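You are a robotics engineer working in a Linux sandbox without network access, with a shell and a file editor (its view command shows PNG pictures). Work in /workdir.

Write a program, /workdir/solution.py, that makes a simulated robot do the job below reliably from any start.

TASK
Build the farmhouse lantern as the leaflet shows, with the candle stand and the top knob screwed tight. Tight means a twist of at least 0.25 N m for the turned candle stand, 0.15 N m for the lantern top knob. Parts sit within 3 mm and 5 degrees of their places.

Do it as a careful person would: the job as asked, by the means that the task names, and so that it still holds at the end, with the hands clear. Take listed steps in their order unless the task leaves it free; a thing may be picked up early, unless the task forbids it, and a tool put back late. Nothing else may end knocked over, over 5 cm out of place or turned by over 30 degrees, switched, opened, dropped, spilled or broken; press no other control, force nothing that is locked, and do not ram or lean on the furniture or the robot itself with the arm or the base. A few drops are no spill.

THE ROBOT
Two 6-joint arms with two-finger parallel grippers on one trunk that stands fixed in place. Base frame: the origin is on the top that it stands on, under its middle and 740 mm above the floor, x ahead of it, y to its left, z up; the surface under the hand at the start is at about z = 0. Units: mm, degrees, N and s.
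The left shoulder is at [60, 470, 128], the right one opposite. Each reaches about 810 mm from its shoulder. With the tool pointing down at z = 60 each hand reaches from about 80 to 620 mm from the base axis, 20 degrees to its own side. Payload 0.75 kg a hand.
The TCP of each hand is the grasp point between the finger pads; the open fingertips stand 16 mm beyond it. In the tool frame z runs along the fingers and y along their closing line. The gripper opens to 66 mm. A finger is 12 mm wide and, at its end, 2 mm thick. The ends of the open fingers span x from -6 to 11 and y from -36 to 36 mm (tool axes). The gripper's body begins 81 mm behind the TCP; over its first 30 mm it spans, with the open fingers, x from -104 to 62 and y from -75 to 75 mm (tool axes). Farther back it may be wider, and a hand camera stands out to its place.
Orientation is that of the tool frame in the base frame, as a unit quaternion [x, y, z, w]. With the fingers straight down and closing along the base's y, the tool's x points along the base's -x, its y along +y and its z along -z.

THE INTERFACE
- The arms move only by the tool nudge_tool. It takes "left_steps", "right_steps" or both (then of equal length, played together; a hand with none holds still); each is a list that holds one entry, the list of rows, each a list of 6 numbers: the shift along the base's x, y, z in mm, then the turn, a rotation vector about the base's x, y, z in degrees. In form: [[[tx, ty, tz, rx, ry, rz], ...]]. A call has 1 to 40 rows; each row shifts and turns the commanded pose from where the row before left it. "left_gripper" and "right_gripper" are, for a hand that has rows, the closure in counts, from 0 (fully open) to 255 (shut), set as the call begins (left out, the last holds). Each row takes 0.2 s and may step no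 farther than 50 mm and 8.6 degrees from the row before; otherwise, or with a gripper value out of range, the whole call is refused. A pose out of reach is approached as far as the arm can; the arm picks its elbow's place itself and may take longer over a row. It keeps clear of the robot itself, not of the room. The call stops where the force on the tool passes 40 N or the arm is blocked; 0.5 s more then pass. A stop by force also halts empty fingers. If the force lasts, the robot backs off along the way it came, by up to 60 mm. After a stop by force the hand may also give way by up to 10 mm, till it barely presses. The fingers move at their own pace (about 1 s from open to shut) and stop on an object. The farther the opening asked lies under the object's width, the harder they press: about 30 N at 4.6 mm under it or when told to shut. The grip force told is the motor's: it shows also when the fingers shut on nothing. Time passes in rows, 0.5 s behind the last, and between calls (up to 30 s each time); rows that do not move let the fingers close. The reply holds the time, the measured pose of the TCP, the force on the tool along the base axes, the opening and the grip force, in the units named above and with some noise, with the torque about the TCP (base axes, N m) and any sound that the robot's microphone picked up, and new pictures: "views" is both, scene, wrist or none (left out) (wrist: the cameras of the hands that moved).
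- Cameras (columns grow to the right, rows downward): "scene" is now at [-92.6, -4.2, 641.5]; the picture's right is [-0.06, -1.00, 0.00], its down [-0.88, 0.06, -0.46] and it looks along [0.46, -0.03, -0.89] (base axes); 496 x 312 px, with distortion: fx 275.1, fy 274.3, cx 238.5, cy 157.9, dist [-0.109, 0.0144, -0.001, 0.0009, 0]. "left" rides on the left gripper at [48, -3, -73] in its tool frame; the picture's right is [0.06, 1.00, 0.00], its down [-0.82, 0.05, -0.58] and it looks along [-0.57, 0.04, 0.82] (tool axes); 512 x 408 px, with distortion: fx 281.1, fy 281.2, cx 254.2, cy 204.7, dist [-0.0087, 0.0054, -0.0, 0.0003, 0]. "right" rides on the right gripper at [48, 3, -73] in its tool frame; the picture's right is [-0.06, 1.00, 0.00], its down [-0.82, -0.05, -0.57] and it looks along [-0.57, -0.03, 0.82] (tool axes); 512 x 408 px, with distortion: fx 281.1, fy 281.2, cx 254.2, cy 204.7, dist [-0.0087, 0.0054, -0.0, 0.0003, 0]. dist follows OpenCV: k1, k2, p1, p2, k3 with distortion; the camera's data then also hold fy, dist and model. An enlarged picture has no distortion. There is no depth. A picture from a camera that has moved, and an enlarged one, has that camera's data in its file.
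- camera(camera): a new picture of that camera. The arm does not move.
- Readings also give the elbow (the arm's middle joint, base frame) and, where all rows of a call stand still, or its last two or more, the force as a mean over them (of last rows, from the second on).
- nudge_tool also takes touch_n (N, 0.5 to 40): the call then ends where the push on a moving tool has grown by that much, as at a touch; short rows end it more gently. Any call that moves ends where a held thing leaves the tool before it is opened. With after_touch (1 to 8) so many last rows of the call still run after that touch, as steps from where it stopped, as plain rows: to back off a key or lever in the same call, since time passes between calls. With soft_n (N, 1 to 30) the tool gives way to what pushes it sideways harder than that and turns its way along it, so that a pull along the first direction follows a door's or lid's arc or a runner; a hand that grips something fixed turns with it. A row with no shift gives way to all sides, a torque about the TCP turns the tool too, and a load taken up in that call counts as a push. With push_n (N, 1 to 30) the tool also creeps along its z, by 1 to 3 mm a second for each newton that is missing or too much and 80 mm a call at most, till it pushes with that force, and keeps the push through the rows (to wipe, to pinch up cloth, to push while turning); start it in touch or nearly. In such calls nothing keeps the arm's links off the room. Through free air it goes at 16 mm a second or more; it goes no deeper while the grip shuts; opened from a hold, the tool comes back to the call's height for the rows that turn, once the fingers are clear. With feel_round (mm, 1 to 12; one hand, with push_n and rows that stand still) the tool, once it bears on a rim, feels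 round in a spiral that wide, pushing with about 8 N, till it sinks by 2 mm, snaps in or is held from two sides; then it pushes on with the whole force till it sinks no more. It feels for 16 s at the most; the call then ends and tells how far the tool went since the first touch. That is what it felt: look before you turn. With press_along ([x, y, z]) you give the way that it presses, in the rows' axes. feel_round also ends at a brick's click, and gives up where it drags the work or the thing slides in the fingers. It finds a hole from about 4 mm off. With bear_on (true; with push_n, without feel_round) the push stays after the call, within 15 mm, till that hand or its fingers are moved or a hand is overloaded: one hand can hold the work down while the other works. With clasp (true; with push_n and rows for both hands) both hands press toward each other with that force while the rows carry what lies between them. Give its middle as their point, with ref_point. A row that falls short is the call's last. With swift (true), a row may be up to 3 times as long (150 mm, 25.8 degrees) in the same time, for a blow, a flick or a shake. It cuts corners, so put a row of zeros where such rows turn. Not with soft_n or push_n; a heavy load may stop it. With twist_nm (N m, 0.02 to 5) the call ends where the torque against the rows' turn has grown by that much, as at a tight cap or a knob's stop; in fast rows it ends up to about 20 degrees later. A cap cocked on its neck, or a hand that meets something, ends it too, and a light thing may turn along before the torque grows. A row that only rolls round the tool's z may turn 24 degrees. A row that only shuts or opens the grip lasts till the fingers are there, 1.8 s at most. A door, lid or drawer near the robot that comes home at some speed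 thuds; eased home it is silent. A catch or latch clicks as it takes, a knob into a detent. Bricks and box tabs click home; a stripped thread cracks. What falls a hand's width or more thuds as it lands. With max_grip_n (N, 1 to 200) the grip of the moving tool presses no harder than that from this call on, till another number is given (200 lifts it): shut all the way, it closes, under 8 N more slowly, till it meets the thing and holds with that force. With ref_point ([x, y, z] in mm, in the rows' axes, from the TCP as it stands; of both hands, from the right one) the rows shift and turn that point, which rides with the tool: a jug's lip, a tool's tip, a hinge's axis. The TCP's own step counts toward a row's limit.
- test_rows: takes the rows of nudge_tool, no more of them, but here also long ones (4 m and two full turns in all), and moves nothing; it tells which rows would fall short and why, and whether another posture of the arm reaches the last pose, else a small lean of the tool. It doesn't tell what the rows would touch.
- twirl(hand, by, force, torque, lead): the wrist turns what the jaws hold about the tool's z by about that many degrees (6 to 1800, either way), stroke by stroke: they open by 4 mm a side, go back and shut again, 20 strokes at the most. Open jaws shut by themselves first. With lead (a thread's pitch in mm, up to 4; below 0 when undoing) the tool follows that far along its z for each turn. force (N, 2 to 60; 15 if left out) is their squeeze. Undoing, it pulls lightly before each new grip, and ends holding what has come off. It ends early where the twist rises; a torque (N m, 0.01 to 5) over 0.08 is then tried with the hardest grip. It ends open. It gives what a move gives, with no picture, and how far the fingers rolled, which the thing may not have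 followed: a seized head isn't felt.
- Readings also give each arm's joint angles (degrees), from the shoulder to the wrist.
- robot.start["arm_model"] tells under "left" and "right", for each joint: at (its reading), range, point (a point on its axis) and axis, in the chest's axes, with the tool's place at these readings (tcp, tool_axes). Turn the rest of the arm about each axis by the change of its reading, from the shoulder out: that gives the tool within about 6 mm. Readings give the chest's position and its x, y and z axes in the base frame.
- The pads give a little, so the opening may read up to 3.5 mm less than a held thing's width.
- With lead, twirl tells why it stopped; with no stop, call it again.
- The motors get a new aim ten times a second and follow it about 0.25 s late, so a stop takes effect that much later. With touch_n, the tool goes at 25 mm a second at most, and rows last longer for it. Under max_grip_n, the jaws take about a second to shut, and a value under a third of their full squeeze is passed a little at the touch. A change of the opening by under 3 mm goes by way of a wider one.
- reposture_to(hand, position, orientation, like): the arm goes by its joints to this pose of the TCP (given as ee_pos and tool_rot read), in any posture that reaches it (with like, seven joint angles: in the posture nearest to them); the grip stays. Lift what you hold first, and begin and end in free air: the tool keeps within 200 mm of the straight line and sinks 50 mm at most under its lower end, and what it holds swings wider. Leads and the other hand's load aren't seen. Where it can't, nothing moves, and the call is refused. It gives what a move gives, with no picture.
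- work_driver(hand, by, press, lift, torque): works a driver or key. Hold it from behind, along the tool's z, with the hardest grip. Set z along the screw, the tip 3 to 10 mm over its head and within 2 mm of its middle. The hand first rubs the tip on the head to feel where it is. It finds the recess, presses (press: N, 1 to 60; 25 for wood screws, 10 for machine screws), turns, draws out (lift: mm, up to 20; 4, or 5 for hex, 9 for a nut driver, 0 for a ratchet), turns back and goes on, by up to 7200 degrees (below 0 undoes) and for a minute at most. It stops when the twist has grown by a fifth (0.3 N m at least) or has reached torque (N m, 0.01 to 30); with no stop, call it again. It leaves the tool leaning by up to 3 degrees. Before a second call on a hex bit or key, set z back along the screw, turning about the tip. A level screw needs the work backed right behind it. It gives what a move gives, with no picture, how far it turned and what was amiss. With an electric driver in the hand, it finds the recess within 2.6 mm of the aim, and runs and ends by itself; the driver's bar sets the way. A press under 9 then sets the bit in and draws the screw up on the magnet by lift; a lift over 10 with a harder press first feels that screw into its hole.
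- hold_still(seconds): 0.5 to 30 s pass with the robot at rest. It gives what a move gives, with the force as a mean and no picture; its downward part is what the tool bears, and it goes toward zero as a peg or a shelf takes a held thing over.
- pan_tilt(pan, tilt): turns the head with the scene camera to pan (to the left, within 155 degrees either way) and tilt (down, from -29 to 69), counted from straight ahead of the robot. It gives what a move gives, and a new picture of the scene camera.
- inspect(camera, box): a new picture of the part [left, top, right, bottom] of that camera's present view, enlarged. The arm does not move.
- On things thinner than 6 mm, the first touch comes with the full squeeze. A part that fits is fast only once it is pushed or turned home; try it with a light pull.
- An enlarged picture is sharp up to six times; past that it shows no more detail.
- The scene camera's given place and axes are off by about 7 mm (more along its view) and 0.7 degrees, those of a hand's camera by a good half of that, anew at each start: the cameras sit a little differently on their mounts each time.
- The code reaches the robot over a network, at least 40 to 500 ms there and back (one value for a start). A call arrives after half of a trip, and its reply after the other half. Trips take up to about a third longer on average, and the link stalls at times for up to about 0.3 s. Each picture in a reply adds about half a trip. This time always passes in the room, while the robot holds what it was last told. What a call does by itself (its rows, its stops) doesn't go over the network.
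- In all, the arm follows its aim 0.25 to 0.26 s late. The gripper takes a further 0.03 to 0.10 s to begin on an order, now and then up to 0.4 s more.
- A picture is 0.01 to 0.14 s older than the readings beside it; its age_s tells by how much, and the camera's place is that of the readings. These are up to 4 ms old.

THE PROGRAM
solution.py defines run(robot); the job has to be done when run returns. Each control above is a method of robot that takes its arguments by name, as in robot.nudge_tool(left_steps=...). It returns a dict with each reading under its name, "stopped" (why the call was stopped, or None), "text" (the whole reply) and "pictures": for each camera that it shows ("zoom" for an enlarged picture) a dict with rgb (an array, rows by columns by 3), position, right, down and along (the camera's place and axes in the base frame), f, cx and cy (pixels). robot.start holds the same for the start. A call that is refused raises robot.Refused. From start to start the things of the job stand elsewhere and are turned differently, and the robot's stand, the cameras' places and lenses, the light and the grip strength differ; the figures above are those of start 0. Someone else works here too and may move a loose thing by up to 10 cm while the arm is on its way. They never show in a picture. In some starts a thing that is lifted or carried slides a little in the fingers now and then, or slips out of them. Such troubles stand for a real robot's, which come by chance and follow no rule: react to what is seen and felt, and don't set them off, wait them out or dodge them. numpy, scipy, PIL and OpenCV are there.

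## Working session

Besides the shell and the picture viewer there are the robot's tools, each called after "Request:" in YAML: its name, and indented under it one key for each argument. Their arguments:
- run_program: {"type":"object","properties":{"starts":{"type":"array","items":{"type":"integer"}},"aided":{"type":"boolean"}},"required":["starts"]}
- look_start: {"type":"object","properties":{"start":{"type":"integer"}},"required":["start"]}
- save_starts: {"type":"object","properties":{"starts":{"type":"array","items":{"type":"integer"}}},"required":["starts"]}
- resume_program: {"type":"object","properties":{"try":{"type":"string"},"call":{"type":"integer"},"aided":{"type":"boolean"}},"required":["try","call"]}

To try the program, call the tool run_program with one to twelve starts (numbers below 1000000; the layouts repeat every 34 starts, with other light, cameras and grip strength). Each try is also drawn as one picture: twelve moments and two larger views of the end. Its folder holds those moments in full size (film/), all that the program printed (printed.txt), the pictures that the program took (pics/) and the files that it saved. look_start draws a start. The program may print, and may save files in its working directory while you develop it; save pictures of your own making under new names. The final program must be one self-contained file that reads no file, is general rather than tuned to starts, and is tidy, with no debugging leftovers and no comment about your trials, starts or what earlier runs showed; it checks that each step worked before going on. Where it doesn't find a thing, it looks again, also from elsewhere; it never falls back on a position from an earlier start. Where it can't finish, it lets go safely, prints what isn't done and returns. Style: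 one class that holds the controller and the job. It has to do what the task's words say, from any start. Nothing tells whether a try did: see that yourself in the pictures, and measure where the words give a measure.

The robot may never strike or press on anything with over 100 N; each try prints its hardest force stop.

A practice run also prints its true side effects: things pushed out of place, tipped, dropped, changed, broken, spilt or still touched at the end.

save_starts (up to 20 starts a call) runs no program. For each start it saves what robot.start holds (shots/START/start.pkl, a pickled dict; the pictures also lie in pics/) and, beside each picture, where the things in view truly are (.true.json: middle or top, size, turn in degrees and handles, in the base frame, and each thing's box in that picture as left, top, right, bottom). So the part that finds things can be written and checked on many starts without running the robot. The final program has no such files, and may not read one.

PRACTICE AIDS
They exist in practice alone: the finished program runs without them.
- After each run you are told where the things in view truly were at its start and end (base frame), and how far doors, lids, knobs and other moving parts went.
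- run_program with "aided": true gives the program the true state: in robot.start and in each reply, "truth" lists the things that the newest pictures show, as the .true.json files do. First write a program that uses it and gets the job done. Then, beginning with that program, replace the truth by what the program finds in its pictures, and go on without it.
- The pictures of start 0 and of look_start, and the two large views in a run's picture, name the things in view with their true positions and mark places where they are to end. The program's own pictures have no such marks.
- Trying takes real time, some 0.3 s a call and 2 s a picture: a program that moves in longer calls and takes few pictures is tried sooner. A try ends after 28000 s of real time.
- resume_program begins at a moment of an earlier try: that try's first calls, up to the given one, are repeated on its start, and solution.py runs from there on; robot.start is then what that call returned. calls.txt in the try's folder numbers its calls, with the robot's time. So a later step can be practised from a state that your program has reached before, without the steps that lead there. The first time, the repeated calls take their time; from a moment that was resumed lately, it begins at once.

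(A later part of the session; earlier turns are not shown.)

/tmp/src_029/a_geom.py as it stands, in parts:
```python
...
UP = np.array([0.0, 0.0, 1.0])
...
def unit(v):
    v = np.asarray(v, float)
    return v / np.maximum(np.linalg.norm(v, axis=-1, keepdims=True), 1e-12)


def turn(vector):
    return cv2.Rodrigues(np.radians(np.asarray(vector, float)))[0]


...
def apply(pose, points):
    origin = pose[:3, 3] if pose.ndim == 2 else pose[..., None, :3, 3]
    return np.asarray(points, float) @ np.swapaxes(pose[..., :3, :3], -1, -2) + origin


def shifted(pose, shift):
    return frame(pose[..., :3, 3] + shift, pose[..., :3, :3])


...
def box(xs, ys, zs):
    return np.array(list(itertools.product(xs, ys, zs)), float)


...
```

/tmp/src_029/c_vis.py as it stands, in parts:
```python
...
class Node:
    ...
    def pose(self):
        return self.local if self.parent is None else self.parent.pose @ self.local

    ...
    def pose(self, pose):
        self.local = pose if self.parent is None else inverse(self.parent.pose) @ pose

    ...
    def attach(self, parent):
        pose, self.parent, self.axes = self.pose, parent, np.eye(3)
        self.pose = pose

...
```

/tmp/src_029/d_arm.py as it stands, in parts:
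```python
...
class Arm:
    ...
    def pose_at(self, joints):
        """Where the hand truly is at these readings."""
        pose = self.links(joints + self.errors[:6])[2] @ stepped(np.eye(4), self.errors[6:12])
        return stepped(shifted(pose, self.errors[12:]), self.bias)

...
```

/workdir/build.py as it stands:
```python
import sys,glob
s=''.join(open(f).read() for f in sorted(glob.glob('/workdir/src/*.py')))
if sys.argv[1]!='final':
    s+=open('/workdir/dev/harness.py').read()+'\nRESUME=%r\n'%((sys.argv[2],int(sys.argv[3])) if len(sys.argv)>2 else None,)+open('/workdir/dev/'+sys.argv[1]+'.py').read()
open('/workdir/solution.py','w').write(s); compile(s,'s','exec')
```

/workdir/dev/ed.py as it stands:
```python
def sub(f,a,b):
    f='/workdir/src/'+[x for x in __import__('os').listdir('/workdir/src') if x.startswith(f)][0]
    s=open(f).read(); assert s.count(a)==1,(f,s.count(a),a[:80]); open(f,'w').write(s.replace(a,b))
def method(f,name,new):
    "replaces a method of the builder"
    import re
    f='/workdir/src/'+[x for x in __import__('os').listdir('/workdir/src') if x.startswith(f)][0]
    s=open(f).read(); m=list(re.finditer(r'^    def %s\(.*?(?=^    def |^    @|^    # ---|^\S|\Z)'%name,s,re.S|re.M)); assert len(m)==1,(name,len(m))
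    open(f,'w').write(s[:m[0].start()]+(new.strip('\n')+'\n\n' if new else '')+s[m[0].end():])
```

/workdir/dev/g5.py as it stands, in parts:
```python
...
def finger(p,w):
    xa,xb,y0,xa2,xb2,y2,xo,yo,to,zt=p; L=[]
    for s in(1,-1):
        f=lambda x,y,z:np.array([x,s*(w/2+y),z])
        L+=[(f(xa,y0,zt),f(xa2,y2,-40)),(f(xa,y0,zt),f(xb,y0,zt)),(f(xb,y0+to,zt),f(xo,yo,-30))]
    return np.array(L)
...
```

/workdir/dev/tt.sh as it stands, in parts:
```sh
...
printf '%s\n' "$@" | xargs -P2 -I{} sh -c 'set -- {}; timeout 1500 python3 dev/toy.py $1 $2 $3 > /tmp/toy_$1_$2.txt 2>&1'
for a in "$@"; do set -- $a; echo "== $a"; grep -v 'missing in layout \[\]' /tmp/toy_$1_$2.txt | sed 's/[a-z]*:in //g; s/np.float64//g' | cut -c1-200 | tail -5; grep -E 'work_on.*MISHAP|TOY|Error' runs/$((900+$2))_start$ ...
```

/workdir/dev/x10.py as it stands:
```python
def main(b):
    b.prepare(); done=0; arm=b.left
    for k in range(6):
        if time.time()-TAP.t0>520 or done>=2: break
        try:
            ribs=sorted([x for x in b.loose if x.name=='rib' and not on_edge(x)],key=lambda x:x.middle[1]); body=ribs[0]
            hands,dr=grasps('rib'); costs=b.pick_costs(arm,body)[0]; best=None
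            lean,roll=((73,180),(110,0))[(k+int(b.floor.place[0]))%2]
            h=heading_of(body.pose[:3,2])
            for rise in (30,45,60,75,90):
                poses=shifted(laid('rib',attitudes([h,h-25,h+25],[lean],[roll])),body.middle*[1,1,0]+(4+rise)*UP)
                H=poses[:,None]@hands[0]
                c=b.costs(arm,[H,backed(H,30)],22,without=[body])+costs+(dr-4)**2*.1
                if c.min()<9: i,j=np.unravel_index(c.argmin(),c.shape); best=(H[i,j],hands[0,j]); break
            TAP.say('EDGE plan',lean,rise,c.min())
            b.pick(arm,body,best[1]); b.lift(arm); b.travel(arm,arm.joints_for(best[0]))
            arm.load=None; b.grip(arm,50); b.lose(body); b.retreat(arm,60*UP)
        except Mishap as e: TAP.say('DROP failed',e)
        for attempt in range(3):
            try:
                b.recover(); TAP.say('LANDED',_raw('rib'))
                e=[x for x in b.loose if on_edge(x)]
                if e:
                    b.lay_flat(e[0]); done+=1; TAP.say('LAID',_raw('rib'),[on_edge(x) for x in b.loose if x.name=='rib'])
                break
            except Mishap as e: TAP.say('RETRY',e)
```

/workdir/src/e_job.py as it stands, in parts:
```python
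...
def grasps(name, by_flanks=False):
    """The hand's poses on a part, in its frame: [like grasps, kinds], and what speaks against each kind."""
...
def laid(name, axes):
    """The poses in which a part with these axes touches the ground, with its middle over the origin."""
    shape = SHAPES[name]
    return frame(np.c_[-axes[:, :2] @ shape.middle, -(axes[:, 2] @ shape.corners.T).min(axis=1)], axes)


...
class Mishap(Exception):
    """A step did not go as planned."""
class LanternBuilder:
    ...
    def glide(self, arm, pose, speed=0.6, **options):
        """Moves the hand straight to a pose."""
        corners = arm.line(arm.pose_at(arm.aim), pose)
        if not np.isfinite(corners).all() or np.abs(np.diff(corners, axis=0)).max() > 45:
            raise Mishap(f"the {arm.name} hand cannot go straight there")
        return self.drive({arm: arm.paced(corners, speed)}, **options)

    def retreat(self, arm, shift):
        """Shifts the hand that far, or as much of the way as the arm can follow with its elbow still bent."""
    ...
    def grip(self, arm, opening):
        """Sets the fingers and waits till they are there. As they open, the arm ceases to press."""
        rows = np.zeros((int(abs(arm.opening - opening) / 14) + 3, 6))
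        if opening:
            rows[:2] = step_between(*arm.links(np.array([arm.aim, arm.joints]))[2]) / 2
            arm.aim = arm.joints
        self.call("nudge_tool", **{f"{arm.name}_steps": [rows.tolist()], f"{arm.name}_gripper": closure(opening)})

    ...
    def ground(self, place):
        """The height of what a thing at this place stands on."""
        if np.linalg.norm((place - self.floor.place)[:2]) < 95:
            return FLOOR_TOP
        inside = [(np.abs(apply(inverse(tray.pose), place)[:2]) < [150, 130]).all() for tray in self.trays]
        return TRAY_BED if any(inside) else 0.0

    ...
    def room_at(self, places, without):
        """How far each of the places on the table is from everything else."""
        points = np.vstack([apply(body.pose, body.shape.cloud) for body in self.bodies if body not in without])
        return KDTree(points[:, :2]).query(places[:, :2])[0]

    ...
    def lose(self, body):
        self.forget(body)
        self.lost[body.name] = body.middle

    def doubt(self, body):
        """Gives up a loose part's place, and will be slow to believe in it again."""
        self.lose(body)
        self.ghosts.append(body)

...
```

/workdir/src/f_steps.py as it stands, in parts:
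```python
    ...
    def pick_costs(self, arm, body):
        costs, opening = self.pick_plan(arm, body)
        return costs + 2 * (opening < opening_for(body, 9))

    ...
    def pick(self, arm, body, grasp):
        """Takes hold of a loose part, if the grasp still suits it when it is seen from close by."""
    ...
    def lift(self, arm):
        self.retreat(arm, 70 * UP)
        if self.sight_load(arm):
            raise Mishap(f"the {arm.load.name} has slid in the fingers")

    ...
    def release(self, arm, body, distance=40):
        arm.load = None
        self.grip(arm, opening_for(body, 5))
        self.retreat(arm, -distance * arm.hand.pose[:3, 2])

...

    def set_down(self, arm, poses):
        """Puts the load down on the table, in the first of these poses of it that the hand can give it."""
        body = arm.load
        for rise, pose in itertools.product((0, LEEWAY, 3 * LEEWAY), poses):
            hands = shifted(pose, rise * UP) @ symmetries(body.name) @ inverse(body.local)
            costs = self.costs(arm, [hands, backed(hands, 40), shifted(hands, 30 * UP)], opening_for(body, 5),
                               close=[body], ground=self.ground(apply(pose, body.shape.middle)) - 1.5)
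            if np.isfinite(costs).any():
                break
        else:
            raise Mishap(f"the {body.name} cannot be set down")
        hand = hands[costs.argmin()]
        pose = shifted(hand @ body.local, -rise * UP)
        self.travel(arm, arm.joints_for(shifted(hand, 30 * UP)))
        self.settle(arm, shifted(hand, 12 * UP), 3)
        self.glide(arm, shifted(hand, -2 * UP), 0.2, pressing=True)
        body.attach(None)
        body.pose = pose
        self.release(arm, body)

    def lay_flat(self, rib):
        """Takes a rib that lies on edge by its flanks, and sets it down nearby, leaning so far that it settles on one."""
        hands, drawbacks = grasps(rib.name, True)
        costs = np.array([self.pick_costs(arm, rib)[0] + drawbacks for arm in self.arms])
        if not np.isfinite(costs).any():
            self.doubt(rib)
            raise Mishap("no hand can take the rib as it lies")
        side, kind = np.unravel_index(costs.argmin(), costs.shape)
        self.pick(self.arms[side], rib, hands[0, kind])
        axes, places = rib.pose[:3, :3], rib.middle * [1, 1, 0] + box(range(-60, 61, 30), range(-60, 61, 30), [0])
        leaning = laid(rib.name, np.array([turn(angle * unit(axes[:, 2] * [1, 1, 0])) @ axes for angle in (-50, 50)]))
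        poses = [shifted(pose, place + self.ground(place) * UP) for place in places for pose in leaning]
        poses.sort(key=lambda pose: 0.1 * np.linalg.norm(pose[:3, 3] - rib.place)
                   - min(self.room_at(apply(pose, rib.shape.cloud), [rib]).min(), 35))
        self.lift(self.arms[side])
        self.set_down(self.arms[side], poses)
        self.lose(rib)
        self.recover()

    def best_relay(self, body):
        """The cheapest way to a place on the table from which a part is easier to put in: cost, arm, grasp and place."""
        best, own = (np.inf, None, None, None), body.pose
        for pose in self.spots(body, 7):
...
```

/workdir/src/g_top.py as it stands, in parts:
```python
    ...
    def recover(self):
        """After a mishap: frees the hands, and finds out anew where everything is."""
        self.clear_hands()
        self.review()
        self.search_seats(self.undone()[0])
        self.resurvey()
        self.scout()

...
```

Request:
run_program:
  starts: [75,76,53]
  aided: true

```text
start 75: the program ran to its end; ended at 702 s after 210 calls; force stops 0; side effects: none; picture: runs/030_start75/film.png
truly, at the start (base frame, mm): lantern floor middle [368.0, 125.0, 22.0], turned -10.0 degrees; small glass dish middle [458.0, -170.0, 12.0], turned 0.0 degrees; flameless votive middle [571.0, -281.0, 29.0], turned -41.0 degrees; glass chimney middle [175.0, -291.0, 31.0], turned -120.0 degrees; lantern rib middle [370.0, 466.0, 13.0], turned -90.0 degrees; lantern rib middle [378.0, 419.0, 13.0], turned -90.0 degrees; lantern rib middle [370.0, 372.0, 13.0], turned -90.0 degrees; lantern rib middle [378.0, 325.0, 13.0], turned -90.0 degrees; lantern crown block middle [350.0, -155.0, 38.0], turned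 -90.0 degrees; tin lantern roof middle [238.0, -58.0, 9.0], turned -112.0 degrees; boxwood ring middle [195.0, 142.0, 7.0], turned -38.0 degrees; large spacer bead middle [405.0, -22.0, 10.0], turned -73.0 degrees; turned candle stand middle [446.0, -327.0, 31.0], turned -46.0 degrees; lantern top knob middle [427.0, 594.0, 20.0], turned 89.0 degrees; lantern parts tray middle [370.0, -235.0, 7.0], turned -90.0 degrees; lantern rib tray middle [370.0, 395.0, 7.0], turned -90.0 degrees
truly, at the end (base frame, mm): lantern floor middle [368.0, 125.0, 22.0], turned -10.0 degrees; small glass dish middle [458.0, -170.0, 12.0], turned 0.0 degrees; flameless votive middle [571.0, -281.0, 29.0], turned -41.0 degrees; glass chimney middle [175.0, -291.0, 31.0], turned -120.0 degrees; lantern rib middle [370.0, 466.0, 13.0], turned -91.0 degrees; lantern rib middle [378.0, 419.0, 13.0], turned -90.0 degrees; lantern rib middle [354.0, 362.0, 20.0], turned -170.0 degrees; lantern rib middle [363.0, 329.0, 13.0], turned 108.0 degrees; lantern crown block middle [350.0, -155.0, 38.0], turned -90.0 degrees; tin lantern roof middle [238.0, -58.0, 9.0], turned -112.0 degrees; boxwood ring middle [195.0, 142.0, 7.0], turned -38.0 degrees; large spacer bead middle [405.0, -22.0, 10.0], turned -73.0 degrees; turned candle stand middle [446.0, -327.0, 31.0], turned -46.0 degrees; lantern top knob middle [427.0, 594.0, 20.0], turned 89.0 degrees; lantern rib tray middle [370.0, 395.0, 7.0], turned -90.0 degrees

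start 76: the program ran to its end; ended at 687 s after 207 calls; force stops 0; side effects: none; picture: runs/030_start76/film.png
truly, at the start (base frame, mm): lantern floor middle [404.0, 39.0, 22.0], turned -17.0 degrees; small glass dish middle [369.0, -201.0, 12.0], turned 1.0 degrees; flameless votive middle [158.0, -205.0, 33.0], turned -143.0 degrees; glass chimney middle [554.0, -336.0, 31.0], turned 51.0 degrees; lantern rib middle [313.0, 390.0, 13.0], turned -87.0 degrees; lantern rib middle [324.0, 344.0, 13.0], turned -87.0 degrees; lantern rib middle [318.0, 297.0, 13.0], turned -87.0 degrees; lantern rib middle [328.0, 250.0, 13.0], turned -87.0 degrees; lantern crown block middle [182.0, 47.0, 34.0], turned -4.0 degrees; tin lantern roof middle [331.0, -477.0, 9.0], turned -127.0 degrees; boxwood ring middle [177.0, -359.0, 11.0], turned -160.0 degrees; large spacer bead middle [113.0, 7.0, 10.0], turned -101.0 degrees; turned candle stand middle [279.0, -245.0, 31.0], turned 92.0 degrees; lantern top knob middle [203.0, 530.0, 20.0], turned 96.0 degrees; lantern parts tray middle [282.0, -267.0, 7.0], turned -89.0 degrees; lantern leaflet middle [638.0, 28.0, 133.0], turned -90.0 degrees
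truly, at the end (base frame, mm): lantern floor middle [404.0, 39.0, 22.0], turned -17.0 degrees; small glass dish middle [369.0, -201.0, 12.0], turned 1.0 degrees; flameless votive middle [158.0, -205.0, 33.0], turned -143.0 degrees; glass chimney middle [554.0, -336.0, 31.0], turned 51.0 degrees; lantern rib middle [313.0, 390.0, 13.0], turned -87.0 degrees; lantern rib middle [270.0, 339.0, 13.0], turned -88.0 degrees; lantern rib middle [316.0, 308.0, 13.0], turned -94.0 degrees; lantern rib middle [353.0, 222.0, 21.0], turned 162.0 degrees; lantern crown block middle [182.0, 47.0, 34.0], turned -4.0 degrees; tin lantern roof middle [331.0, -477.0, 9.0], turned -127.0 degrees; boxwood ring middle [177.0, -359.0, 11.0], turned -160.0 degrees; large spacer bead middle [113.0, 7.0, 10.0], turned -101.0 degrees; turned candle stand middle [279.0, -245.0, 31.0], turned 92.0 degrees; lantern rib tray middle [317.0, 319.0, 7.0], turned -87.0 degrees; lantern parts tray middle [282.0, -267.0, 7.0], turned -89.0 degrees

start 53: the program ran to its end; ended at 640 s after 213 calls; force stops 0; side effects: none; picture: runs/030_start53/film.png
truly, at the start (base frame, mm): lantern floor middle [414.0, 99.0, 22.0], turned 0.0 degrees; small glass dish middle [344.0, -147.0, 12.0], turned 15.0 degrees; flameless votive middle [502.0, -73.0, 29.0], turned -7.0 degrees; glass chimney middle [264.0, -1.0, 31.0], turned -57.0 degrees; lantern rib middle [317.0, 498.0, 13.0], turned -102.0 degrees; lantern rib middle [315.0, 451.0, 13.0], turned -102.0 degrees; lantern rib middle [297.0, 407.0, 13.0], turned -102.0 degrees; lantern rib middle [294.0, 359.0, 13.0], turned -102.0 degrees; lantern crown block middle [236.0, -161.0, 38.0], turned -75.0 degrees;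 tin lantern roof middle [78.0, -257.0, 9.0], turned 109.0 degrees; boxwood ring middle [236.0, -339.0, 11.0], turned 124.0 degrees; large spacer bead middle [600.0, -210.0, 10.0], turned 40.0 degrees; turned candle stand middle [380.0, -252.0, 31.0], turned 90.0 degrees; lantern top knob middle [192.0, 566.0, 24.0], turned -132.0 degrees; lantern parts tray middle [276.0, -233.0, 7.0], turned -75.0 degrees; lantern leaflet middle [642.0, 152.0, 133.0], turned -91.0 degrees
truly, at the end (base frame, mm): lantern floor middle [414.0, 99.0, 22.0], turned 0.0 degrees; small glass dish middle [344.0, -147.0, 12.0], turned 15.0 degrees; flameless votive middle [502.0, -73.0, 29.0], turned -7.0 degrees; glass chimney middle [264.0, -1.0, 31.0], turned -57.0 degrees; lantern rib middle [317.0, 499.0, 13.0], turned -103.0 degrees; lantern rib middle [315.0, 451.0, 13.0], turned -102.0 degrees; lantern rib middle [322.0, 322.0, 13.0], turned 104.0 degrees; lantern rib middle [311.0, 349.0, 20.0], turned 174.0 degrees; lantern crown block middle [236.0, -161.0, 38.0], turned -75.0 degrees; tin lantern roof middle [78.0, -257.0, 9.0], turned 109.0 degrees; boxwood ring middle [236.0, -339.0, 11.0], turned 124.0 degrees; large spacer bead middle [600.0, -210.0, 10.0], turned 40.0 degrees; turned candle stand middle [380.0, -252.0, 31.0], turned 90.0 degrees; lantern rib tray middle [302.0, 429.0, 7.0], turned -102.0 degrees; lantern parts tray middle [276.0, -233.0, 7.0], turned -75.0 degrees
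```

```bash
cd /workdir; for s in 75 76 53; do echo == $s; grep -E 'EDGE|LANDED|LAID|RETRY|DROP|scrutinise|MISHAP|END|sight_part|sight_load|!!|set_down|Error' runs/030_start$s/trace.txt | sed -E 's/ +/ /g' | cut -c1-215; done
```

```text
== 75
 56 167s EDGE plan 110 60 7.576515664903717
 59 178s sight_part left rib 20 -> . [1 calls 0.4s] moved [-2.5 -1.1 2.5 0.2 0.1 -0.2] l:rib 0.91/252 like 0.48
 61 181s sight_part left rib 4 (.) -> . [1 calls 0.4s] moved [ 0.3 0.1 -0.3 0.1 -0.1 0.2] l:rib 0.96/249 like 0.46
 66 190s sight_load left -> False [2 calls 3.8s] moved [ 0. -0.8 0.4 1.2 -0.2 -0. ] l:rib 0.75/157 s:rib 0.58/101 w 12.6
 69 206s !! nudge_tool heard: thud
 90 262s scrutinise rib -> True [7 calls 22.5s] [397. 295.3 16.1] lean 111 head 6 (w12.1 l111 a0.60 k0.43) (w10.7 l109 a0.64 k0.41) (w7.3 l112 a0.47 k0.33) (w7.3 l107 a0.49 k0.37)| [370.0, 466.0, 13.0] y-90.0 t90 [3
 90 262s LANDED [370.0, 466.0, 13.0] y-90.0 t90 [378.0, 419.0, 13.0] y-90.0 t90 [370.0, 372.0, 13.0] y-90.0 t90 [395.0, 283.0, 20.0] y-173.0 t110
 93 293s sight_part left rib 20 -> . [1 calls 0.3s] moved [-3. -0.1 2.5 -0.2 -0.5 0.4] l:rib 0.53/194 like 0.56
 95 296s sight_part left rib 4 (.) -> . [1 calls 0.3s] moved [-4.4 -0.8 1.5 -0.6 -0.8 -0.1] l:rib 0.86/178 like 0.58
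 102 310s sight_load left -> False [2 calls 4.2s] moved [-0.4 -0.1 0.1 -0.3 -0.1 0. ] l:rib 0.89/123 s:rib 0.66/125 w 16.4
 107 329s set_down left ([253.5 321. 25.8],[255.5 303.3 24.5],[285.5 303.3 24.5],[283.5 321. 25.8],[283.5 291. 25.8],[225.5 303.3 24.5]) -> [5 calls 0.3s] 
 128 382s scrutinise rib -> True [7 calls 26.4s] [364.8 349.7 15.3] lean 110 head 9 (w13.1 l110 a0.72 k0.40) (w12.8 l110 a0.70 k0.40) (w11.2 l110 a0.70 k0.40) (w9.1 l112 a0.59 k0.35)| [370.0, 466.0, 13.0] y-90.0 t90
 128 382s LAID [370.0, 466.0, 13.0] y-90.0 t90 [378.0, 419.0, 13.0] y-90.0 t90 [370.0, 373.0, 13.0] y-91.0 t90 [363.0, 338.0, 20.0] y-171.0 t110 [np.False_, np.False_, np.False_, np.True_]
 128 382s EDGE plan 73 75 8.856254613128856
 131 421s sight_part left rib 20 -> . [1 calls 0.3s] moved [-2.9 -1.3 3. -0.1 0.4 -0.7] l:rib 0.92/166 like 0.50
 134 426s sight_part left rib 4 (.) -> . [1 calls 0.4s] moved [ 0.5 0.1 0.1 0.1 -0. 0. ] l:rib 0.92/159 like 0.46
 141 439s sight_load left -> False [2 calls 4.1s] moved [ 0.4 -0.6 -0. 0.3 -0.3 0. ] l:rib 0.89/138 s:rib 0.63/130 w 11.9
 165 515s scrutinise rib -> True [7 calls 24.7s] [353.5 368.5 21.2] lean 101 head -17 (w7.9 l101 a0.65 k0.30) (w5.8 l102 a0.56 k0.27) (w3.5 l108 a0.38 k0.21) (w3.4 l90 a0.36 k0.21)| [370.0, 467.0, 13.0] y-91.0 t90 [
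 165 515s LANDED [370.0, 467.0, 13.0] y-91.0 t90 [378.0, 419.0, 13.0] y-90.0 t90 [352.0, 360.0, 25.0] y-123.0 t102 [364.0, 335.0, 20.0] y-172.0 t113
 168 549s sight_part left rib 20 -> . [1 calls 0.4s] moved [-1.1 -4.1 -2.3 -0.1 -0. -1.6] l:rib 0.51/233 like 0.34
 171 554s sight_part left rib 4 (.) -> . [1 calls 0.4s] moved [-0.4 1.2 0.1 -0.7 -0.4 -0.5] l:rib 0.63/232 like 0.23
 177 566s sight_load left -> False [2 calls 4.2s] moved [-0. -0.2 0. 0.7 0.1 -0. ] l:rib 0.69/188 s:rib 0.47/153 w 16.0
 182 585s set_down left ([259.1 297.3 24.4],[287.1 315. 26. ],[257.1 315. 26. ],[229.1 297.3 24.4],[289.1 297.3 24.4],[227.1 315. 26. ]) -> [5 calls 0.5s] 
 204 657s scrutinise rib -> True [8 calls 25.0s] [364.8 345.2 12.5] lean 90 head 19 (w16.1 l90 a0.83 k0.44) (w14.0 l90 a0.82 k0.44) (w13.9 l90 a0.82 k0.44) (w13.6 l90 a0.83 k0.43)| [370.0, 466.0, 13.0] y-91.0 t90 [3
 210 701s scrutinise rib -> True [6 calls 24.2s] [356.5 373.1 15.2] lean 110 head 10 (w9.2 l110 a0.56 k0.35) (w8.9 l110 a0.57 k0.33) (w7.8 l110 a0.55 k0.35) (w7.7 l109 a0.57 k0.33)| [370.0, 466.0, 13.0] y-91.0 t90 [
 210 701s LAID [370.0, 466.0, 13.0] y-91.0 t90 [378.0, 419.0, 13.0] y-90.0 t90 [354.0, 362.0, 20.0] y-170.0 t110 [363.0, 329.0, 13.0] y108.0 t90 [np.False_, np.False_, np.False_, np.True_]
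 210 701s END real 772s cpu 296s rss 291 MB
== 76
 55 137s EDGE plan 73 75 0.48852211494457637
 58 149s sight_part left rib 20 -> . [1 calls 0.3s] moved [-1.2 -0.9 1.3 -0.6 0. -0.2] l:rib 0.92/177 like 0.57
 60 152s sight_part left rib 4 (.) -> . [1 calls 0.4s] moved [-0.2 -0.4 0.4 -0.9 -0.3 0. ] l:rib 0.90/172 like 0.56
 65 159s sight_load left -> False [2 calls 2.7s] moved [-0. -0.5 0. 0.7 0.1 0. ] l:rib 0.71/149 s:rib 0.56/128 w 11.3
 68 175s !! nudge_tool heard: thud
 89 232s scrutinise rib -> True [7 calls 23.5s] [331.4 230.1 14.8] lean 110 head -8 (w14.4 l110 a0.75 k0.41) (w11.9 l110 a0.72 k0.40) (w10.8 l110 a0.69 k0.38) (w9.2 l109 a0.63 k0.35)| [313.0, 390.0, 13.0] y-87.0 t90
 89 232s LANDED [313.0, 390.0, 13.0] y-87.0 t90 [324.0, 344.0, 13.0] y-87.0 t90 [318.0, 298.0, 13.0] y-88.0 t90 [324.0, 230.0, 20.0] y172.0 t110
 92 265s sight_part left rib 20 -> . [1 calls 0.3s] moved [-2.7 -0. 2.5 0.2 -0.3 0. ] l:rib 0.84/162 like 0.59
 94 268s sight_part left rib 4 (.) -> . [1 calls 0.4s] moved [-1.8 0.4 1.2 0.3 0.1 0. ] l:rib 0.97/142 like 0.61
 99 276s sight_load left -> False [2 calls 3.2s] moved [-0. -0.1 0.1 0.4 0.3 -0. ] l:rib 0.95/114 s:rib 0.66/107 w 15.9
 104 292s set_down left ([221.1 236.6 25.5],[251.1 236.6 25.5],[191.1 236.6 25.5],[193.8 255.3 25.6],[223.8 255.3 25.6],[223.8 225.3 25.6]) -> [5 calls 0.3s] 
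 125 346s scrutinise rib -> True [7 calls 27.6s] [278.1 335.4 12. ] lean 90 head 2 (w18.4 l90 a0.86 k0.44) (w15.2 l90 a0.86 k0.44) (w15.2 l90 a0.86 k0.44) (w13.7 l90 a0.72 k0.41)| [313.0, 390.0, 13.0] y-87.0 t90 [27
 131 393s scrutinise rib -> True [6 calls 26.2s] [359.9 253.4 11.9] lean 90 head 12 (w17.1 l90 a0.89 k0.44) (w14.9 l90 a0.89 k0.44) (w11.7 l92 a0.73 k0.43) (w10.0 l94 a0.64 k0.36)| [313.0, 390.0, 13.0] y-87.0 t90 [2
 131 393s LAID [313.0, 390.0, 13.0] y-87.0 t90 [270.0, 339.0, 13.0] y-88.0 t90 [316.0, 306.0, 13.0] y-93.0 t90 [352.0, 249.0, 13.0] y102.0 t90 [np.False_, np.False_, np.False_, np.False_]
 131 393s EDGE plan 110 90 2.0269294047321766
 134 432s sight_part left rib 20 -> . [1 calls 0.3s] moved [-1.4 0.4 2.7 0.3 0. 0.2] l:rib 0.88/155 like 0.55
 136 435s sight_part left rib 4 (.) -> . [1 calls 0.4s] moved [-0.2 -0.2 0.5 0.3 0.2 0.1] l:rib 0.94/146 like 0.53
 141 443s sight_load left -> False [2 calls 4.2s] moved [ 0.2 0.6 -0.1 -0.7 -0.4 0. ] l:rib 0.72/139 s:rib 0.70/151 w 11.8
 165 521s scrutinise rib -> True [7 calls 25.5s] [323.6 302.4 12. ] lean 90 head -3 (w19.6 l90 a0.91 k0.45) (w19.1 l90 a0.89 k0.44) (w18.3 l90 a0.89 k0.44) (w16.3 l90 a0.91 k0.45)| [313.0, 390.0, 13.0] y-87.0 t90 [2
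 171 567s scrutinise rib -> True [6 calls 26.9s] [357.5 235.3 22. ] lean 107 head -18 (w12.8 l107 a0.80 k0.39) (w9.6 l115 a0.58 k0.42) (w9.1 l111 a0.66 k0.35) (w6.9 l108 a0.49 k0.38)| [313.0, 390.0, 13.0] y-87.0 t90
 171 567s LANDED [313.0, 390.0, 13.0] y-87.0 t90 [270.0, 339.0, 13.0] y-88.0 t90 [316.0, 306.0, 13.0] y-93.0 t90 [356.0, 230.0, 23.0] y113.0 t107
 174 602s sight_part left rib 20 -> . [1 calls 0.3s] moved [ 0.1 -2.4 1. 0.9 -0.3 -0.3] l:rib 0.99/177 like 0.61
 176 605s sight_part left rib 4 (.) -> . [1 calls 0.3s] moved [-0.1 -0.1 -0.4 -0.3 0.4 0. ] l:rib 1.00/110 like 0.61
 181 613s sight_load left -> False [2 calls 4.2s] moved [-0. 0.1 0.1 -0.3 0.3 0. ] l:rib 0.88/89 s:rib 0.67/136 w 16.1
 186 630s set_down left ([255.7 261.6 31.1],[260.1 275.4 21.2],[230.1 275.4 21.2],[255.7 291.6 31.1],[285.7 261.6 31.1],[225.7 261.6 31.1]) -> [5 calls 0.1s] 
 207 687s scrutinise rib -> True [7 calls 27.1s] [364.2 220.7 15.7] lean 111 head -20 (w13.5 l111 a0.69 k0.42) (w9.8 l70 a0.60 k0.42) (w9.5 l107 a0.50 k0.42) (w9.1 l114 a0.54 k0.41)| [313.0, 390.0, 13.0] y-87.0 t90 
 207 687s LAID [313.0, 390.0, 13.0] y-87.0 t90 [270.0, 339.0, 13.0] y-88.0 t90 [316.0, 308.0, 13.0] y-94.0 t90 [353.0, 222.0, 21.0] y162.0 t108 [np.False_, np.False_, np.False_, np.True_]
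 207 687s END real 797s cpu 323s rss 293 MB
== 53
 64 180s scrutinise knob -> True [6 calls 0.4s] [197.7 569. 24.3] lean 0 head -91 (w9.8 l0 a0.85 k0.35)| [192.0, 566.0, 24.0] y-132.0 t0
 64 180s EDGE plan 110 60 5.481523449308235
 67 190s sight_part left rib 20 -> . [1 calls 0.4s] moved [-1.9 -1.1 1.4 0.5 0.2 -0.1] l:rib 0.95/258 like 0.49
 69 192s sight_part left rib 4 (.) -> . [1 calls 0.4s] moved [-0.2 -0.6 -0.2 -0.2 -0.2 -0. ] l:rib 0.94/248 like 0.47
 74 200s sight_load left -> False [2 calls 3.5s] moved [-0.2 -0.8 0.1 0.9 -0.1 -0. ] l:rib 0.69/153 s:rib 0.61/202 w 12.8
 99 263s scrutinise rib -> True [8 calls 20.8s] [328.7 361.9 13.8] lean 110 head 19 (w13.7 l110 a0.68 k0.43) (w10.3 l108 a0.63 k0.40) (w10.1 l109 a0.57 k0.43) (w9.1 l111 a0.52 k0.38)| [317.0, 498.0, 13.0] y-102.0 t9
 99 263s LANDED [317.0, 498.0, 13.0] y-102.0 t90 [315.0, 451.0, 13.0] y-102.0 t90 [297.0, 407.0, 13.0] y-103.0 t90 [319.0, 360.0, 20.0] y-160.0 t110
 102 294s sight_part left rib 20 -> . [1 calls 0.3s] moved [ 0.9 0.8 0.4 0.2 -0.2 0.1] l:rib 0.55/206 like 0.52
 104 296s sight_part left rib 4 (.) -> . [1 calls 0.4s] moved [ 0.1 0.1 -2. 0.9 -1.2 -0.3] l:rib 0.55/179 like 0.47
 109 304s sight_load left -> False [2 calls 3.2s] moved [-8. -0.2 -3.5 -0.1 0.5 0. ] l:rib 0.89/136 s:rib 0.58/102 w 15.7
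 114 318s set_down left ([227.6 334. 24. ],[232.2 320.7 23.8],[257.6 334. 24. ],[232.2 350.7 23.8],[202.2 320.7 23.8],[227.6 304. 24. ]) -> [5 calls 0.3s] 
 135 367s scrutinise rib -> True [7 calls 27.7s] [323.2 377.1 14. ] lean 110 head 7 (w18.1 l110 a0.84 k0.47) (w13.1 l108 a0.76 k0.43) (w12.0 l109 a0.65 k0.41) (w11.3 l108 a0.64 k0.38)| [317.0, 498.0, 13.0] y-102.0 t
 135 367s LAID [317.0, 498.0, 13.0] y-102.0 t90 [315.0, 451.0, 13.0] y-102.0 t90 [297.0, 407.0, 13.0] y-103.0 t90 [314.0, 375.0, 20.0] y-173.0 t110 [np.False_, np.False_, np.False_, np.True_]
 135 367s EDGE plan 73 75 6.4725997169076095
 138 404s sight_part left rib 20 -> . [1 calls 0.4s] moved [-3. 0. -0.5 -0.5 0.1 -0.6] l:rib 0.92/228 like 0.53
 140 407s sight_part left rib 4 (.) -> . [1 calls 0.4s] moved [ 0.5 -0.1 1.9 0.8 -0. 0.1] l:rib 0.92/157 like 0.53
 145 414s sight_load left -> False [2 calls 4.3s] moved [ 0.1 -0.7 0.2 0.8 -0.3 0. ] l:rib 0.93/103 s:rib 0.81/75 w 12.4
 169 486s scrutinise rib -> True [7 calls 24.9s] [320.4 393.8 14.1] lean 110 head -3 (w14.7 l110 a0.67 k0.47) (w13.5 l109 a0.71 k0.48) (w9.9 l110 a0.50 k0.44) (w8.9 l115 a0.56 k0.40)| [317.0, 498.0, 13.0] y-102.0 t9
 175 527s scrutinise rib -> True [6 calls 26.2s] [333.7 329.8 9.7] lean 90 head 13 (w14.3 l90 a0.78 k0.46) (w13.7 l90 a0.75 k0.46) (w11.9 l90 a0.66 k0.39) (w10.9 l89 a0.61 k0.39)| [317.0, 498.0, 13.0] y-102.0 t90 [3
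 175 527s LANDED [317.0, 498.0, 13.0] y-102.0 t90 [315.0, 451.0, 13.0] y-102.0 t90 [322.0, 323.0, 13.0] y104.0 t90 [311.0, 391.0, 20.0] y178.0 t110
 178 560s sight_part left rib 20 -> . [1 calls 0.4s] moved [-1.1 -0.2 1.2 0.4 -0.2 0. ] l:rib 0.65/192 like 0.51
 180 563s sight_part left rib 4 (.) -> . [1 calls 0.4s] moved [ 1.8 -0.3 -1.7 0.1 -0.9 -0.4] l:rib 0.65/198 like 0.48
 185 570s sight_load left -> False [2 calls 4.5s] moved [-0.4 0.2 0.1 0.2 -0. -0. ] l:rib 0.49/181 s:rib 0.67/222 w 16.0
 190 587s set_down left ([215.8 406.3 24.8],[215. 389.8 24.6],[185. 389.8 24.6],[185.8 406.3 24.8],[215. 359.8 24.6],[185. 359.8 24.6]) -> [5 calls 0.5s] 
 213 639s scrutinise rib -> True [7 calls 26.3s] [321.6 350. 14. ] lean 110 head -6 (w8.2 l110 a0.59 k0.31) (w7.7 l110 a0.65 k0.24) (w5.5 l109 a0.47 k0.27) (w4.3 l108 a0.41 k0.26)| [317.0, 499.0, 13.0] y-103.0 t90 [
 213 639s LAID [317.0, 499.0, 13.0] y-103.0 t90 [315.0, 451.0, 13.0] y-102.0 t90 [322.0, 322.0, 13.0] y104.0 t90 [311.0, 349.0, 20.0] y174.0 t110 [np.False_, np.False_, np.False_, np.True_]
 213 639s END real 746s cpu 302s rss 291 MB
```

```bash
cd /workdir; cat > /tmp/e5.py <<'E'
import sys,re; sys.path.insert(0,'/workdir/dev')
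from ed import *
sub('f','''    def set_down(self, arm, poses):
        """Puts the load down on the table, in the first of these poses of it that the hand can give it."""''','''    def touch_down(self, arm, poses):
        """Brings the load down on the table, in the first of these poses of it that the hand can give it."""''')
sub('f','''        body.attach(None)
        body.pose = pose
        self.release(arm, body)
''','''        body.attach(None)
        body.pose, arm.load = pose, None
        return body

    def set_down(self, arm, poses):
        self.release(arm, self.touch_down(arm, poses))
''')
method('f','lay_flat','''
    def lay_flat(self, rib):
        """Takes a rib that lies on edge by its flanks, leans it on the table nearby, and tips it over with a finger."""
        hands, drawbacks = grasps(rib.name, True)
        costs, arm = min(((self.pick_costs(arm, rib)[0] + drawbacks, arm) for arm in self.arms), key=lambda item: item[0].min())
        if not np.isfinite(costs).any():
            self.doubt(rib)
            raise Mishap("no hand can take the rib as it lies")
        self.pick(arm, rib, hands[0, costs.argmin()])
        axes, places = rib.pose[:3, :3], rib.middle * [1, 1, 0] + box(range(-60, 61, 30), range(-60, 61, 30), [0])
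        leaning = laid(rib.name, np.array([turn(angle * unit(axes[:, 2] * [1, 1, 0])) @ axes for angle in (-58, -48, 48, 58)]))
        poses = [shifted(pose, place + self.ground(place) * UP) for place in places for pose in leaning]
        poses.sort(key=lambda pose: 0.1 * np.linalg.norm(pose[:3, 3] - rib.place) - 30 * abs(pose[2, 1])
                   - min(self.room_at(apply(pose, rib.shape.cloud), [rib]).min(), 35))
        self.lift(arm)
        self.lose(self.touch_down(arm, poses))
        self.grip(arm, arm.opening + 9)
        across = arm.hand.pose[:3, 1]
        self.glide(arm, shifted(arm.pose_at(arm.aim), 4 * UP - 22 * unit(across * [1, 1, 0]) * np.sign(across[2])), 0.2)
        self.retreat(arm, 60 * UP)
        self.recover()
''')
E
python3 /tmp/e5.py; sed -i 's/>520 or done>=2/>600 or done>=3/' dev/x10.py; python3 build.py x10
```

```text
(no output)
```

Request:
run_program:
  starts: [75,53]
  aided: true

```text
start 75: the program ran to its end; ended at 401 s after 127 calls; force stops 0; side effects: none; picture: runs/031_start75/film.png
truly, at the start (base frame, mm): lantern floor middle [368.0, 125.0, 22.0], turned -10.0 degrees; small glass dish middle [458.0, -170.0, 12.0], turned 0.0 degrees; flameless votive middle [571.0, -281.0, 29.0], turned -41.0 degrees; glass chimney middle [175.0, -291.0, 31.0], turned -120.0 degrees; lantern rib middle [370.0, 466.0, 13.0], turned -90.0 degrees; lantern rib middle [378.0, 419.0, 13.0], turned -90.0 degrees; lantern rib middle [370.0, 372.0, 13.0], turned -90.0 degrees; lantern rib middle [378.0, 325.0, 13.0], turned -90.0 degrees; lantern crown block middle [350.0, -155.0, 38.0], turned -90.0 degrees; tin lantern roof middle [238.0, -58.0, 9.0], turned -112.0 degrees; boxwood ring middle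 [195.0, 142.0, 7.0], turned -38.0 degrees; large spacer bead middle [405.0, -22.0, 10.0], turned -73.0 degrees; turned candle stand middle [446.0, -327.0, 31.0], turned -46.0 degrees; lantern top knob middle [427.0, 594.0, 20.0], turned 89.0 degrees; lantern parts tray middle [370.0, -235.0, 7.0], turned -90.0 degrees; lantern rib tray middle [370.0, 395.0, 7.0], turned -90.0 degrees
truly, at the end (base frame, mm): lantern floor middle [368.0, 125.0, 22.0], turned -10.0 degrees; small glass dish middle [458.0, -170.0, 12.0], turned 0.0 degrees; flameless votive middle [571.0, -281.0, 29.0], turned -41.0 degrees; glass chimney middle [175.0, -291.0, 31.0], turned -120.0 degrees; lantern rib middle [370.0, 466.0, 13.0], turned -90.0 degrees; lantern rib middle [378.0, 419.0, 13.0], turned -90.0 degrees; lantern rib middle [370.0, 373.0, 13.0], turned -91.0 degrees; lantern rib middle [354.0, 234.0, 9.0], turned 102.0 degrees; lantern crown block middle [350.0, -155.0, 38.0], turned -90.0 degrees; tin lantern roof middle [238.0, -58.0, 9.0], turned -112.0 degrees; boxwood ring middle [195.0, 142.0, 7.0], turned -38.0 degrees; large spacer bead middle [405.0, -22.0, 10.0], turned -73.0 degrees; turned candle stand middle [446.0, -327.0, 31.0], turned -46.0 degrees; lantern top knob middle [427.0, 594.0, 20.0], turned 89.0 degrees; lantern rib tray middle [370.0, 395.0, 7.0], turned -90.0 degrees
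EXC TypeError("'NoneType' object is not subscriptable")

start 53: the program ran to its end; ended at 1048 s after 329 calls; force stops 2, the hardest at 51 N; side effects: none; picture: runs/031_start53/film.png
truly, at the start (base frame, mm): lantern floor middle [414.0, 99.0, 22.0], turned 0.0 degrees; small glass dish middle [344.0, -147.0, 12.0], turned 15.0 degrees; flameless votive middle [502.0, -73.0, 29.0], turned -7.0 degrees; glass chimney middle [264.0, -1.0, 31.0], turned -57.0 degrees; lantern rib middle [317.0, 498.0, 13.0], turned -102.0 degrees; lantern rib middle [315.0, 451.0, 13.0], turned -102.0 degrees; lantern rib middle [297.0, 407.0, 13.0], turned -102.0 degrees; lantern rib middle [294.0, 359.0, 13.0], turned -102.0 degrees; lantern crown block middle [236.0, -161.0, 38.0], turned -75.0 degrees; tin lantern roof middle [78.0, -257.0, 9.0], turned 109.0 degrees; boxwood ring middle [236.0, -339.0, 11.0], turned 124.0 degrees; large spacer bead middle [600.0, -210.0, 10.0], turned 40.0 degrees; turned candle stand middle [380.0, -252.0, 31.0], turned 90.0 degrees; lantern top knob middle [192.0, 566.0, 24.0], turned -132.0 degrees; lantern parts tray middle [276.0, -233.0, 7.0], turned -75.0 degrees; lantern leaflet middle [642.0, 152.0, 133.0], turned -91.0 degrees
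truly, at the end (base frame, mm): lantern floor middle [414.0, 99.0, 22.0], turned 0.0 degrees; small glass dish middle [344.0, -147.0, 12.0], turned 15.0 degrees; flameless votive middle [502.0, -73.0, 29.0], turned -7.0 degrees; glass chimney middle [264.0, -1.0, 31.0], turned -57.0 degrees; lantern rib middle [317.0, 498.0, 13.0], turned -102.0 degrees; lantern rib middle [315.0, 450.0, 13.0], turned -102.0 degrees; lantern rib middle [305.0, 272.0, 25.0], turned 156.0 degrees; lantern rib middle [293.0, 407.0, 13.0], turned 108.0 degrees; lantern crown block middle [236.0, -161.0, 38.0], turned -75.0 degrees; tin lantern roof middle [78.0, -257.0, 9.0], turned 109.0 degrees; boxwood ring middle [236.0, -339.0, 11.0], turned 124.0 degrees; large spacer bead middle [600.0, -210.0, 10.0], turned 40.0 degrees; turned candle stand middle [380.0, -252.0, 31.0], turned 90.0 degrees; lantern top knob middle [193.0, 565.0, 24.0], turned -132.0 degrees; lantern rib tray middle [302.0, 429.0, 7.0], turned -102.0 degrees; lantern parts tray middle [276.0, -233.0, 7.0], turned -75.0 degrees
```

```bash
cd /workdir; for s in 75 53; do echo == $s; grep -E 'EDGE|LANDED|LAID|RETRY|DROP|scrutinise|MISHAP|END|sight_part|!!|Error' runs/031_start$s/trace.txt | sed -E 's/ +/ /g; s/\.0//g; s/np\.//g' | cut -c1-200; done
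```

```text
== 75
 56 167s EDGE plan 73 75 0.5243713979246186
 59 179s sight_part left rib 20 -> . [1 calls 0.3s] moved [-2.1 -1.3 2.8 -0. 0.4 -0.3] l:rib 0.84/186 like 0.54
 61 183s sight_part left rib 4 (.) -> . [1 calls 0.3s] moved [-0.8 -0.7 0.8 0.1 0.2 0. ] l:rib 0.85/175 like 0.53
 93 278s scrutinise rib -> True [8 calls 24s] [370.3 291. 11.7] lean 90 head 16 (w13.6 l90 a0.65 k0.44) (w11.7 l90 a0.65 k0.44) (w8 l95 a0.53 k0.38) (w6.8 l97 a0.52 k0.33)| [370, 466, 13] y-90 t90 [37
 93 278s LANDED [370, 466, 13] y-90 t90 [378, 419, 13] y-90 t90 [370, 373, 13] y-91 t90 [368, 276, 13] y106 t90
 93 278s EDGE plan 110 90 515243682213821
 96 317s sight_part left rib 20 -> . [1 calls 0.3s] moved [-0.9 1.2 2.6 -0.2 -0.1 0.3] l:rib 0.86/192 like 0.55
 98 320s sight_part left rib 4 (.) -> . [1 calls 0.4s] moved [-1.6 0.2 1.4 0.4 0.1 0. ] l:rib 0.83/173 like 0.53
 105 343s !! nudge_tool heard: thud
 127 400s scrutinise rib -> True [7 calls 21.2s] [360. 248.2 6.9] lean 90 head 13 (w13.5 l90 a0.72 k0.40) (w11.6 l90 a0.72 k0.41) (w9.9 l92 a0.58 k0.37) (w9.9 l91 a0.63 k0.39)| [370, 466, 13] y-90 t90
 127 400s LANDED [370, 466, 13] y-90 t90 [378, 419, 13] y-90 t90 [370, 373, 13] y-91 t90 [354, 234, 9] y102 t90
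 127 400s EDGE plan 73 90 13.240984478617852
TypeError: 'NoneType' object is not subscriptable
 127 400s END real 382s cpu 135s rss 289 MB
== 53
 64 182s scrutinise knob -> True [6 calls 0.4s] [197.6 568.7 24.3] lean 0 head -95 (w9.9 l0 a0.86 k0.38)| [192, 566, 24] y-132 t0
 64 182s EDGE plan 73 75 0.39491825371545514
 67 192s sight_part left rib 20 -> . [1 calls 0.3s] moved [-2.9 -0.5 0.7 -0.8 0.3 -0.3] l:rib 0.94/174 like 0.57
 69 194s sight_part left rib 4 (.) MISHAP the rib is not where it was l:rib 0.53/179
 69 194s pick left rib [-14.3 -10. 93.3] MISHAP the rib is not where it was 
 69 194s DROP failed the rib is not where it was
 91 226s scrutinise rib -> True [8 calls 20.8s] [331.9 365.3 12. ] lean 90 head -13 (w17.2 l90 a0.81 k0.43) (w16.4 l90 a0.81 k0.43) (w14.6 l90 a0.82 k0.44) (w14.3 l90 a0.81 k0.43)| [317, 498, 13] y-10
 91 226s LANDED [317, 498, 13] y-102 t90 [315, 451, 13] y-102 t90 [297, 407, 13] y-102 t90 [323, 368, 13] y-103 t90
 91 226s EDGE plan 110 60 6.939235570422953
 94 261s sight_part left rib 20 -> . [1 calls 0.2s] moved [-1.1 -0.3 1.7 0.3 0.1 0.1] l:rib 0.88/254 like 0.46
 96 264s sight_part left rib 4 (.) -> . [1 calls 0.4s] moved [-0.9 -0. 0.1 -0. 0.1 0.1] l:rib 0.94/251 like 0.43
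 126 335s scrutinise rib -> True [8 calls 22.3s] [337.8 367.2 13.2] lean 109 head 21 (w16.3 l109 a0.71 k0.49) (w10.4 l109 a0.56 k0.45) (w9.9 l111 a0.54 k0.40) (w8 l71 a0.49 k0.35)| [317, 498, 13] y-10
 126 335s LANDED [317, 498, 13] y-102 t90 [315, 451, 13] y-102 t90 [297, 407, 13] y-102 t90 [329, 364, 20] y-159 t110
 130 371s sight_part left rib 20 -> . [1 calls 0.3s] moved [ 0.7 -0.1 0.7 0.1 -0.1 -0.1] l:rib 0.51/206 like 0.51
 132 373s sight_part left rib 4 (.) -> . [1 calls 0.4s] moved [ 0.4 0. -1.2 0.7 -0.9 -0.2] l:rib 0.51/183 like 0.45
 164 441s scrutinise rib -> True [7 calls 18.4s] [332. 381.4 13.9] lean 110 head 11 (w14.1 l110 a0.75 k0.41) (w12.5 l109 a0.77 k0.41) (w10.4 l109 a0.69 k0.38) (w10.1 l110 a0.59 k0.38)| [317, 498, 13] 
 164 441s LAID [317, 498, 13] y-102 t90 [315, 451, 13] y-102 t90 [297, 407, 13] y-102 t90 [323, 379, 20] y-169 t110 [False_, False_, False_, True_]
 164 441s EDGE plan 73 75 6.36093627966393
 167 470s sight_part left rib 20 -> . [1 calls 0.3s] moved [-3.2 -0.4 -0.4 0.3 0. -0.2] l:rib 0.89/217 like 0.55
 169 473s sight_part left rib 4 (.) -> . [1 calls 0.3s] moved [ 0.3 -0.1 0.3 0.4 0.3 0.1] l:rib 0.92/157 like 0.55
 177 495s !! nudge_tool heard: thud
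 198 541s scrutinise rib -> True [7 calls 16.6s] [306.2 323.5 16.4] lean 110 head -134 (w5.6 l110 a0.41 k0.31) (w4.6 l112 a0.32 k0.33) (w4.5 l102 a0.41 k0.29) (w4.4 l111 a0.37 k0.26)| [317, 498, 13] y
 198 541s LANDED [317, 498, 13] y-102 t90 [315, 451, 13] y-102 t90 [311, 340, 30] y-151 t109 [322, 378, 20] y-171 t110
 201 567s sight_part left rib 20 -> . [1 calls 0.3s] moved [ 2.8 -16.9 0.8 -0.2 -0.2 -1.4] l:rib 0.71/216 like 0.34
 203 569s sight_part left rib 4 (.) -> . [1 calls 0.3s] moved [ 1.2 -0.9 2.6 0.6 -0.3 0.3] l:rib 0.71/163 like 0.18
 205 573s !! nudge_tool stopped in row 3 (left hand): the force on the tool passed its limit at 48 N (the readings are from after the stop)
 205 573s settle left [282.5 354.6 24.8] 1.50 MISHAP the left hand met something 
 205 573s pick left rib [-13.2 0. 49.8] MISHAP the left hand met something 
 205 573s RETRY the left hand met something
 228 630s scrutinise rib -> True [7 calls 18.2s] [315.4 337.9 22.3] lean 107 head 56 (w7.7 l107 a0.63 k0.31) (w7.4 l109 a0.49 k0.33) (w6.8 l107 a0.54 k0.31) (w5.3 l110 a0.40 k0.29)| [317, 498, 13] y-1
 235 670s scrutinise rib -> True [7 calls 17.9s] [332. 384.8 13.8] lean 110 head 10 (w12.7 l110 a0.67 k0.43) (w8.9 l108 a0.59 k0.39) (w8.9 l109 a0.60 k0.38) (w7 l109 a0.46 k0.35)| [317, 498, 13] y-102
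 235 670s LANDED [317, 498, 13] y-102 t90 [315, 451, 13] y-102 t90 [307, 338, 30] y-121 t108 [323, 382, 20] y-170 t110
 239 703s sight_part left rib 20 -> . [1 calls 0.3s] moved [12.8 -7.4 0.7 -0.1 -0.3 -1.3] l:rib 0.75/180 like 0.32
 241 705s sight_part left rib 4 (.) -> . [1 calls 0.4s] moved [ 0.2 0.1 0.6 0. 0.5 -0.2] l:rib 0.65/126 like 0.12
 243 709s !! nudge_tool stopped in row 3 (left hand): the force on the tool passed its limit at 51 N (the readings are from after the stop)
 243 709s settle left [320.8 320.1 27.1] 1.50 MISHAP the left hand met something 
 243 709s pick left rib [-23.8 0. 90.1] MISHAP the left hand met something 
 243 709s RETRY the left hand met something
 266 756s scrutinise rib -> False [7 calls 16.5s] [290.5 307.6 21.3] lean 115 head 50 (w4.5 l115 a0.40 k0.29) (w4.3 l108 a0.33 k0.28) (w3.9 l111 a0.36 k0.28) (w3.7 l110 a0.34 k0.27)| [317, 498, 13] y-
 274 807s scrutinise rib -> False [6 calls 22s] [268.9 275.9 24.1] lean 97 head -128 (w3.6 l97 a0.38 k0.24) (w2.9 l114 a0.33 k0.22) (w2.8 l112 a0.36 k0.20) (w2.8 l71 a0.32 k0.19)| [317, 498, 13] y-102
 285 875s scrutinise rib -> True [7 calls 23.4s] [306.5 327. 16.8] lean 109 head -126 (w7.4 l109 a0.49 k0.33) (w6.8 l111 a0.47 k0.33) (w6.3 l109 a0.47 k0.34) (w6.1 l107 a0.46 k0.33)| [317, 498, 13] y-
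 285 875s LANDED [317, 498, 13] y-102 t90 [315, 451, 13] y-102 t90 [306, 339, 30] y-124 t108 [322, 383, 20] y-171 t110
 288 908s sight_part left rib 20 -> . [1 calls 0.4s] moved [-0.8 0.8 1.3 -0.6 -0.2 -0.4] l:rib 0.57/241 like 0.45
 290 911s sight_part left rib 4 (.) -> . [1 calls 0.4s] moved [ 1.1 0. -1.3 -0.1 -0.6 -0.2] l:rib 0.59/169 like 0.43
 323 1003s scrutinise rib -> True [8 calls 26.1s] [321. 279.6 19.6] lean 97 head 34 (w10.9 l97 a0.72 k0.38) (w10.8 l97 a0.71 k0.37) (w6 l85 a0.50 k0.30) (w5.8 l85 a0.47 k0.31)| [317, 498, 13] y-102 t9
 329 1048s scrutinise rib -> True [6 calls 25.9s] [306.2 413.6 11.7] lean 90 head 17 (w10.6 l90 a0.68 k0.33) (w10.3 l91 a0.66 k0.34) (w8.8 l90 a0.64 k0.34) (w7.7 l87 a0.55 k0.35)| [317, 498, 13] y-102
 329 1048s LAID [317, 498, 13] y-102 t90 [315, 450, 13] y-102 t90 [305, 272, 25] y156 t99 [293, 407, 13] y108 t90 [False_, False_, True_, False_]
 329 1048s END real 1125s cpu 480s rss 295 MB
```

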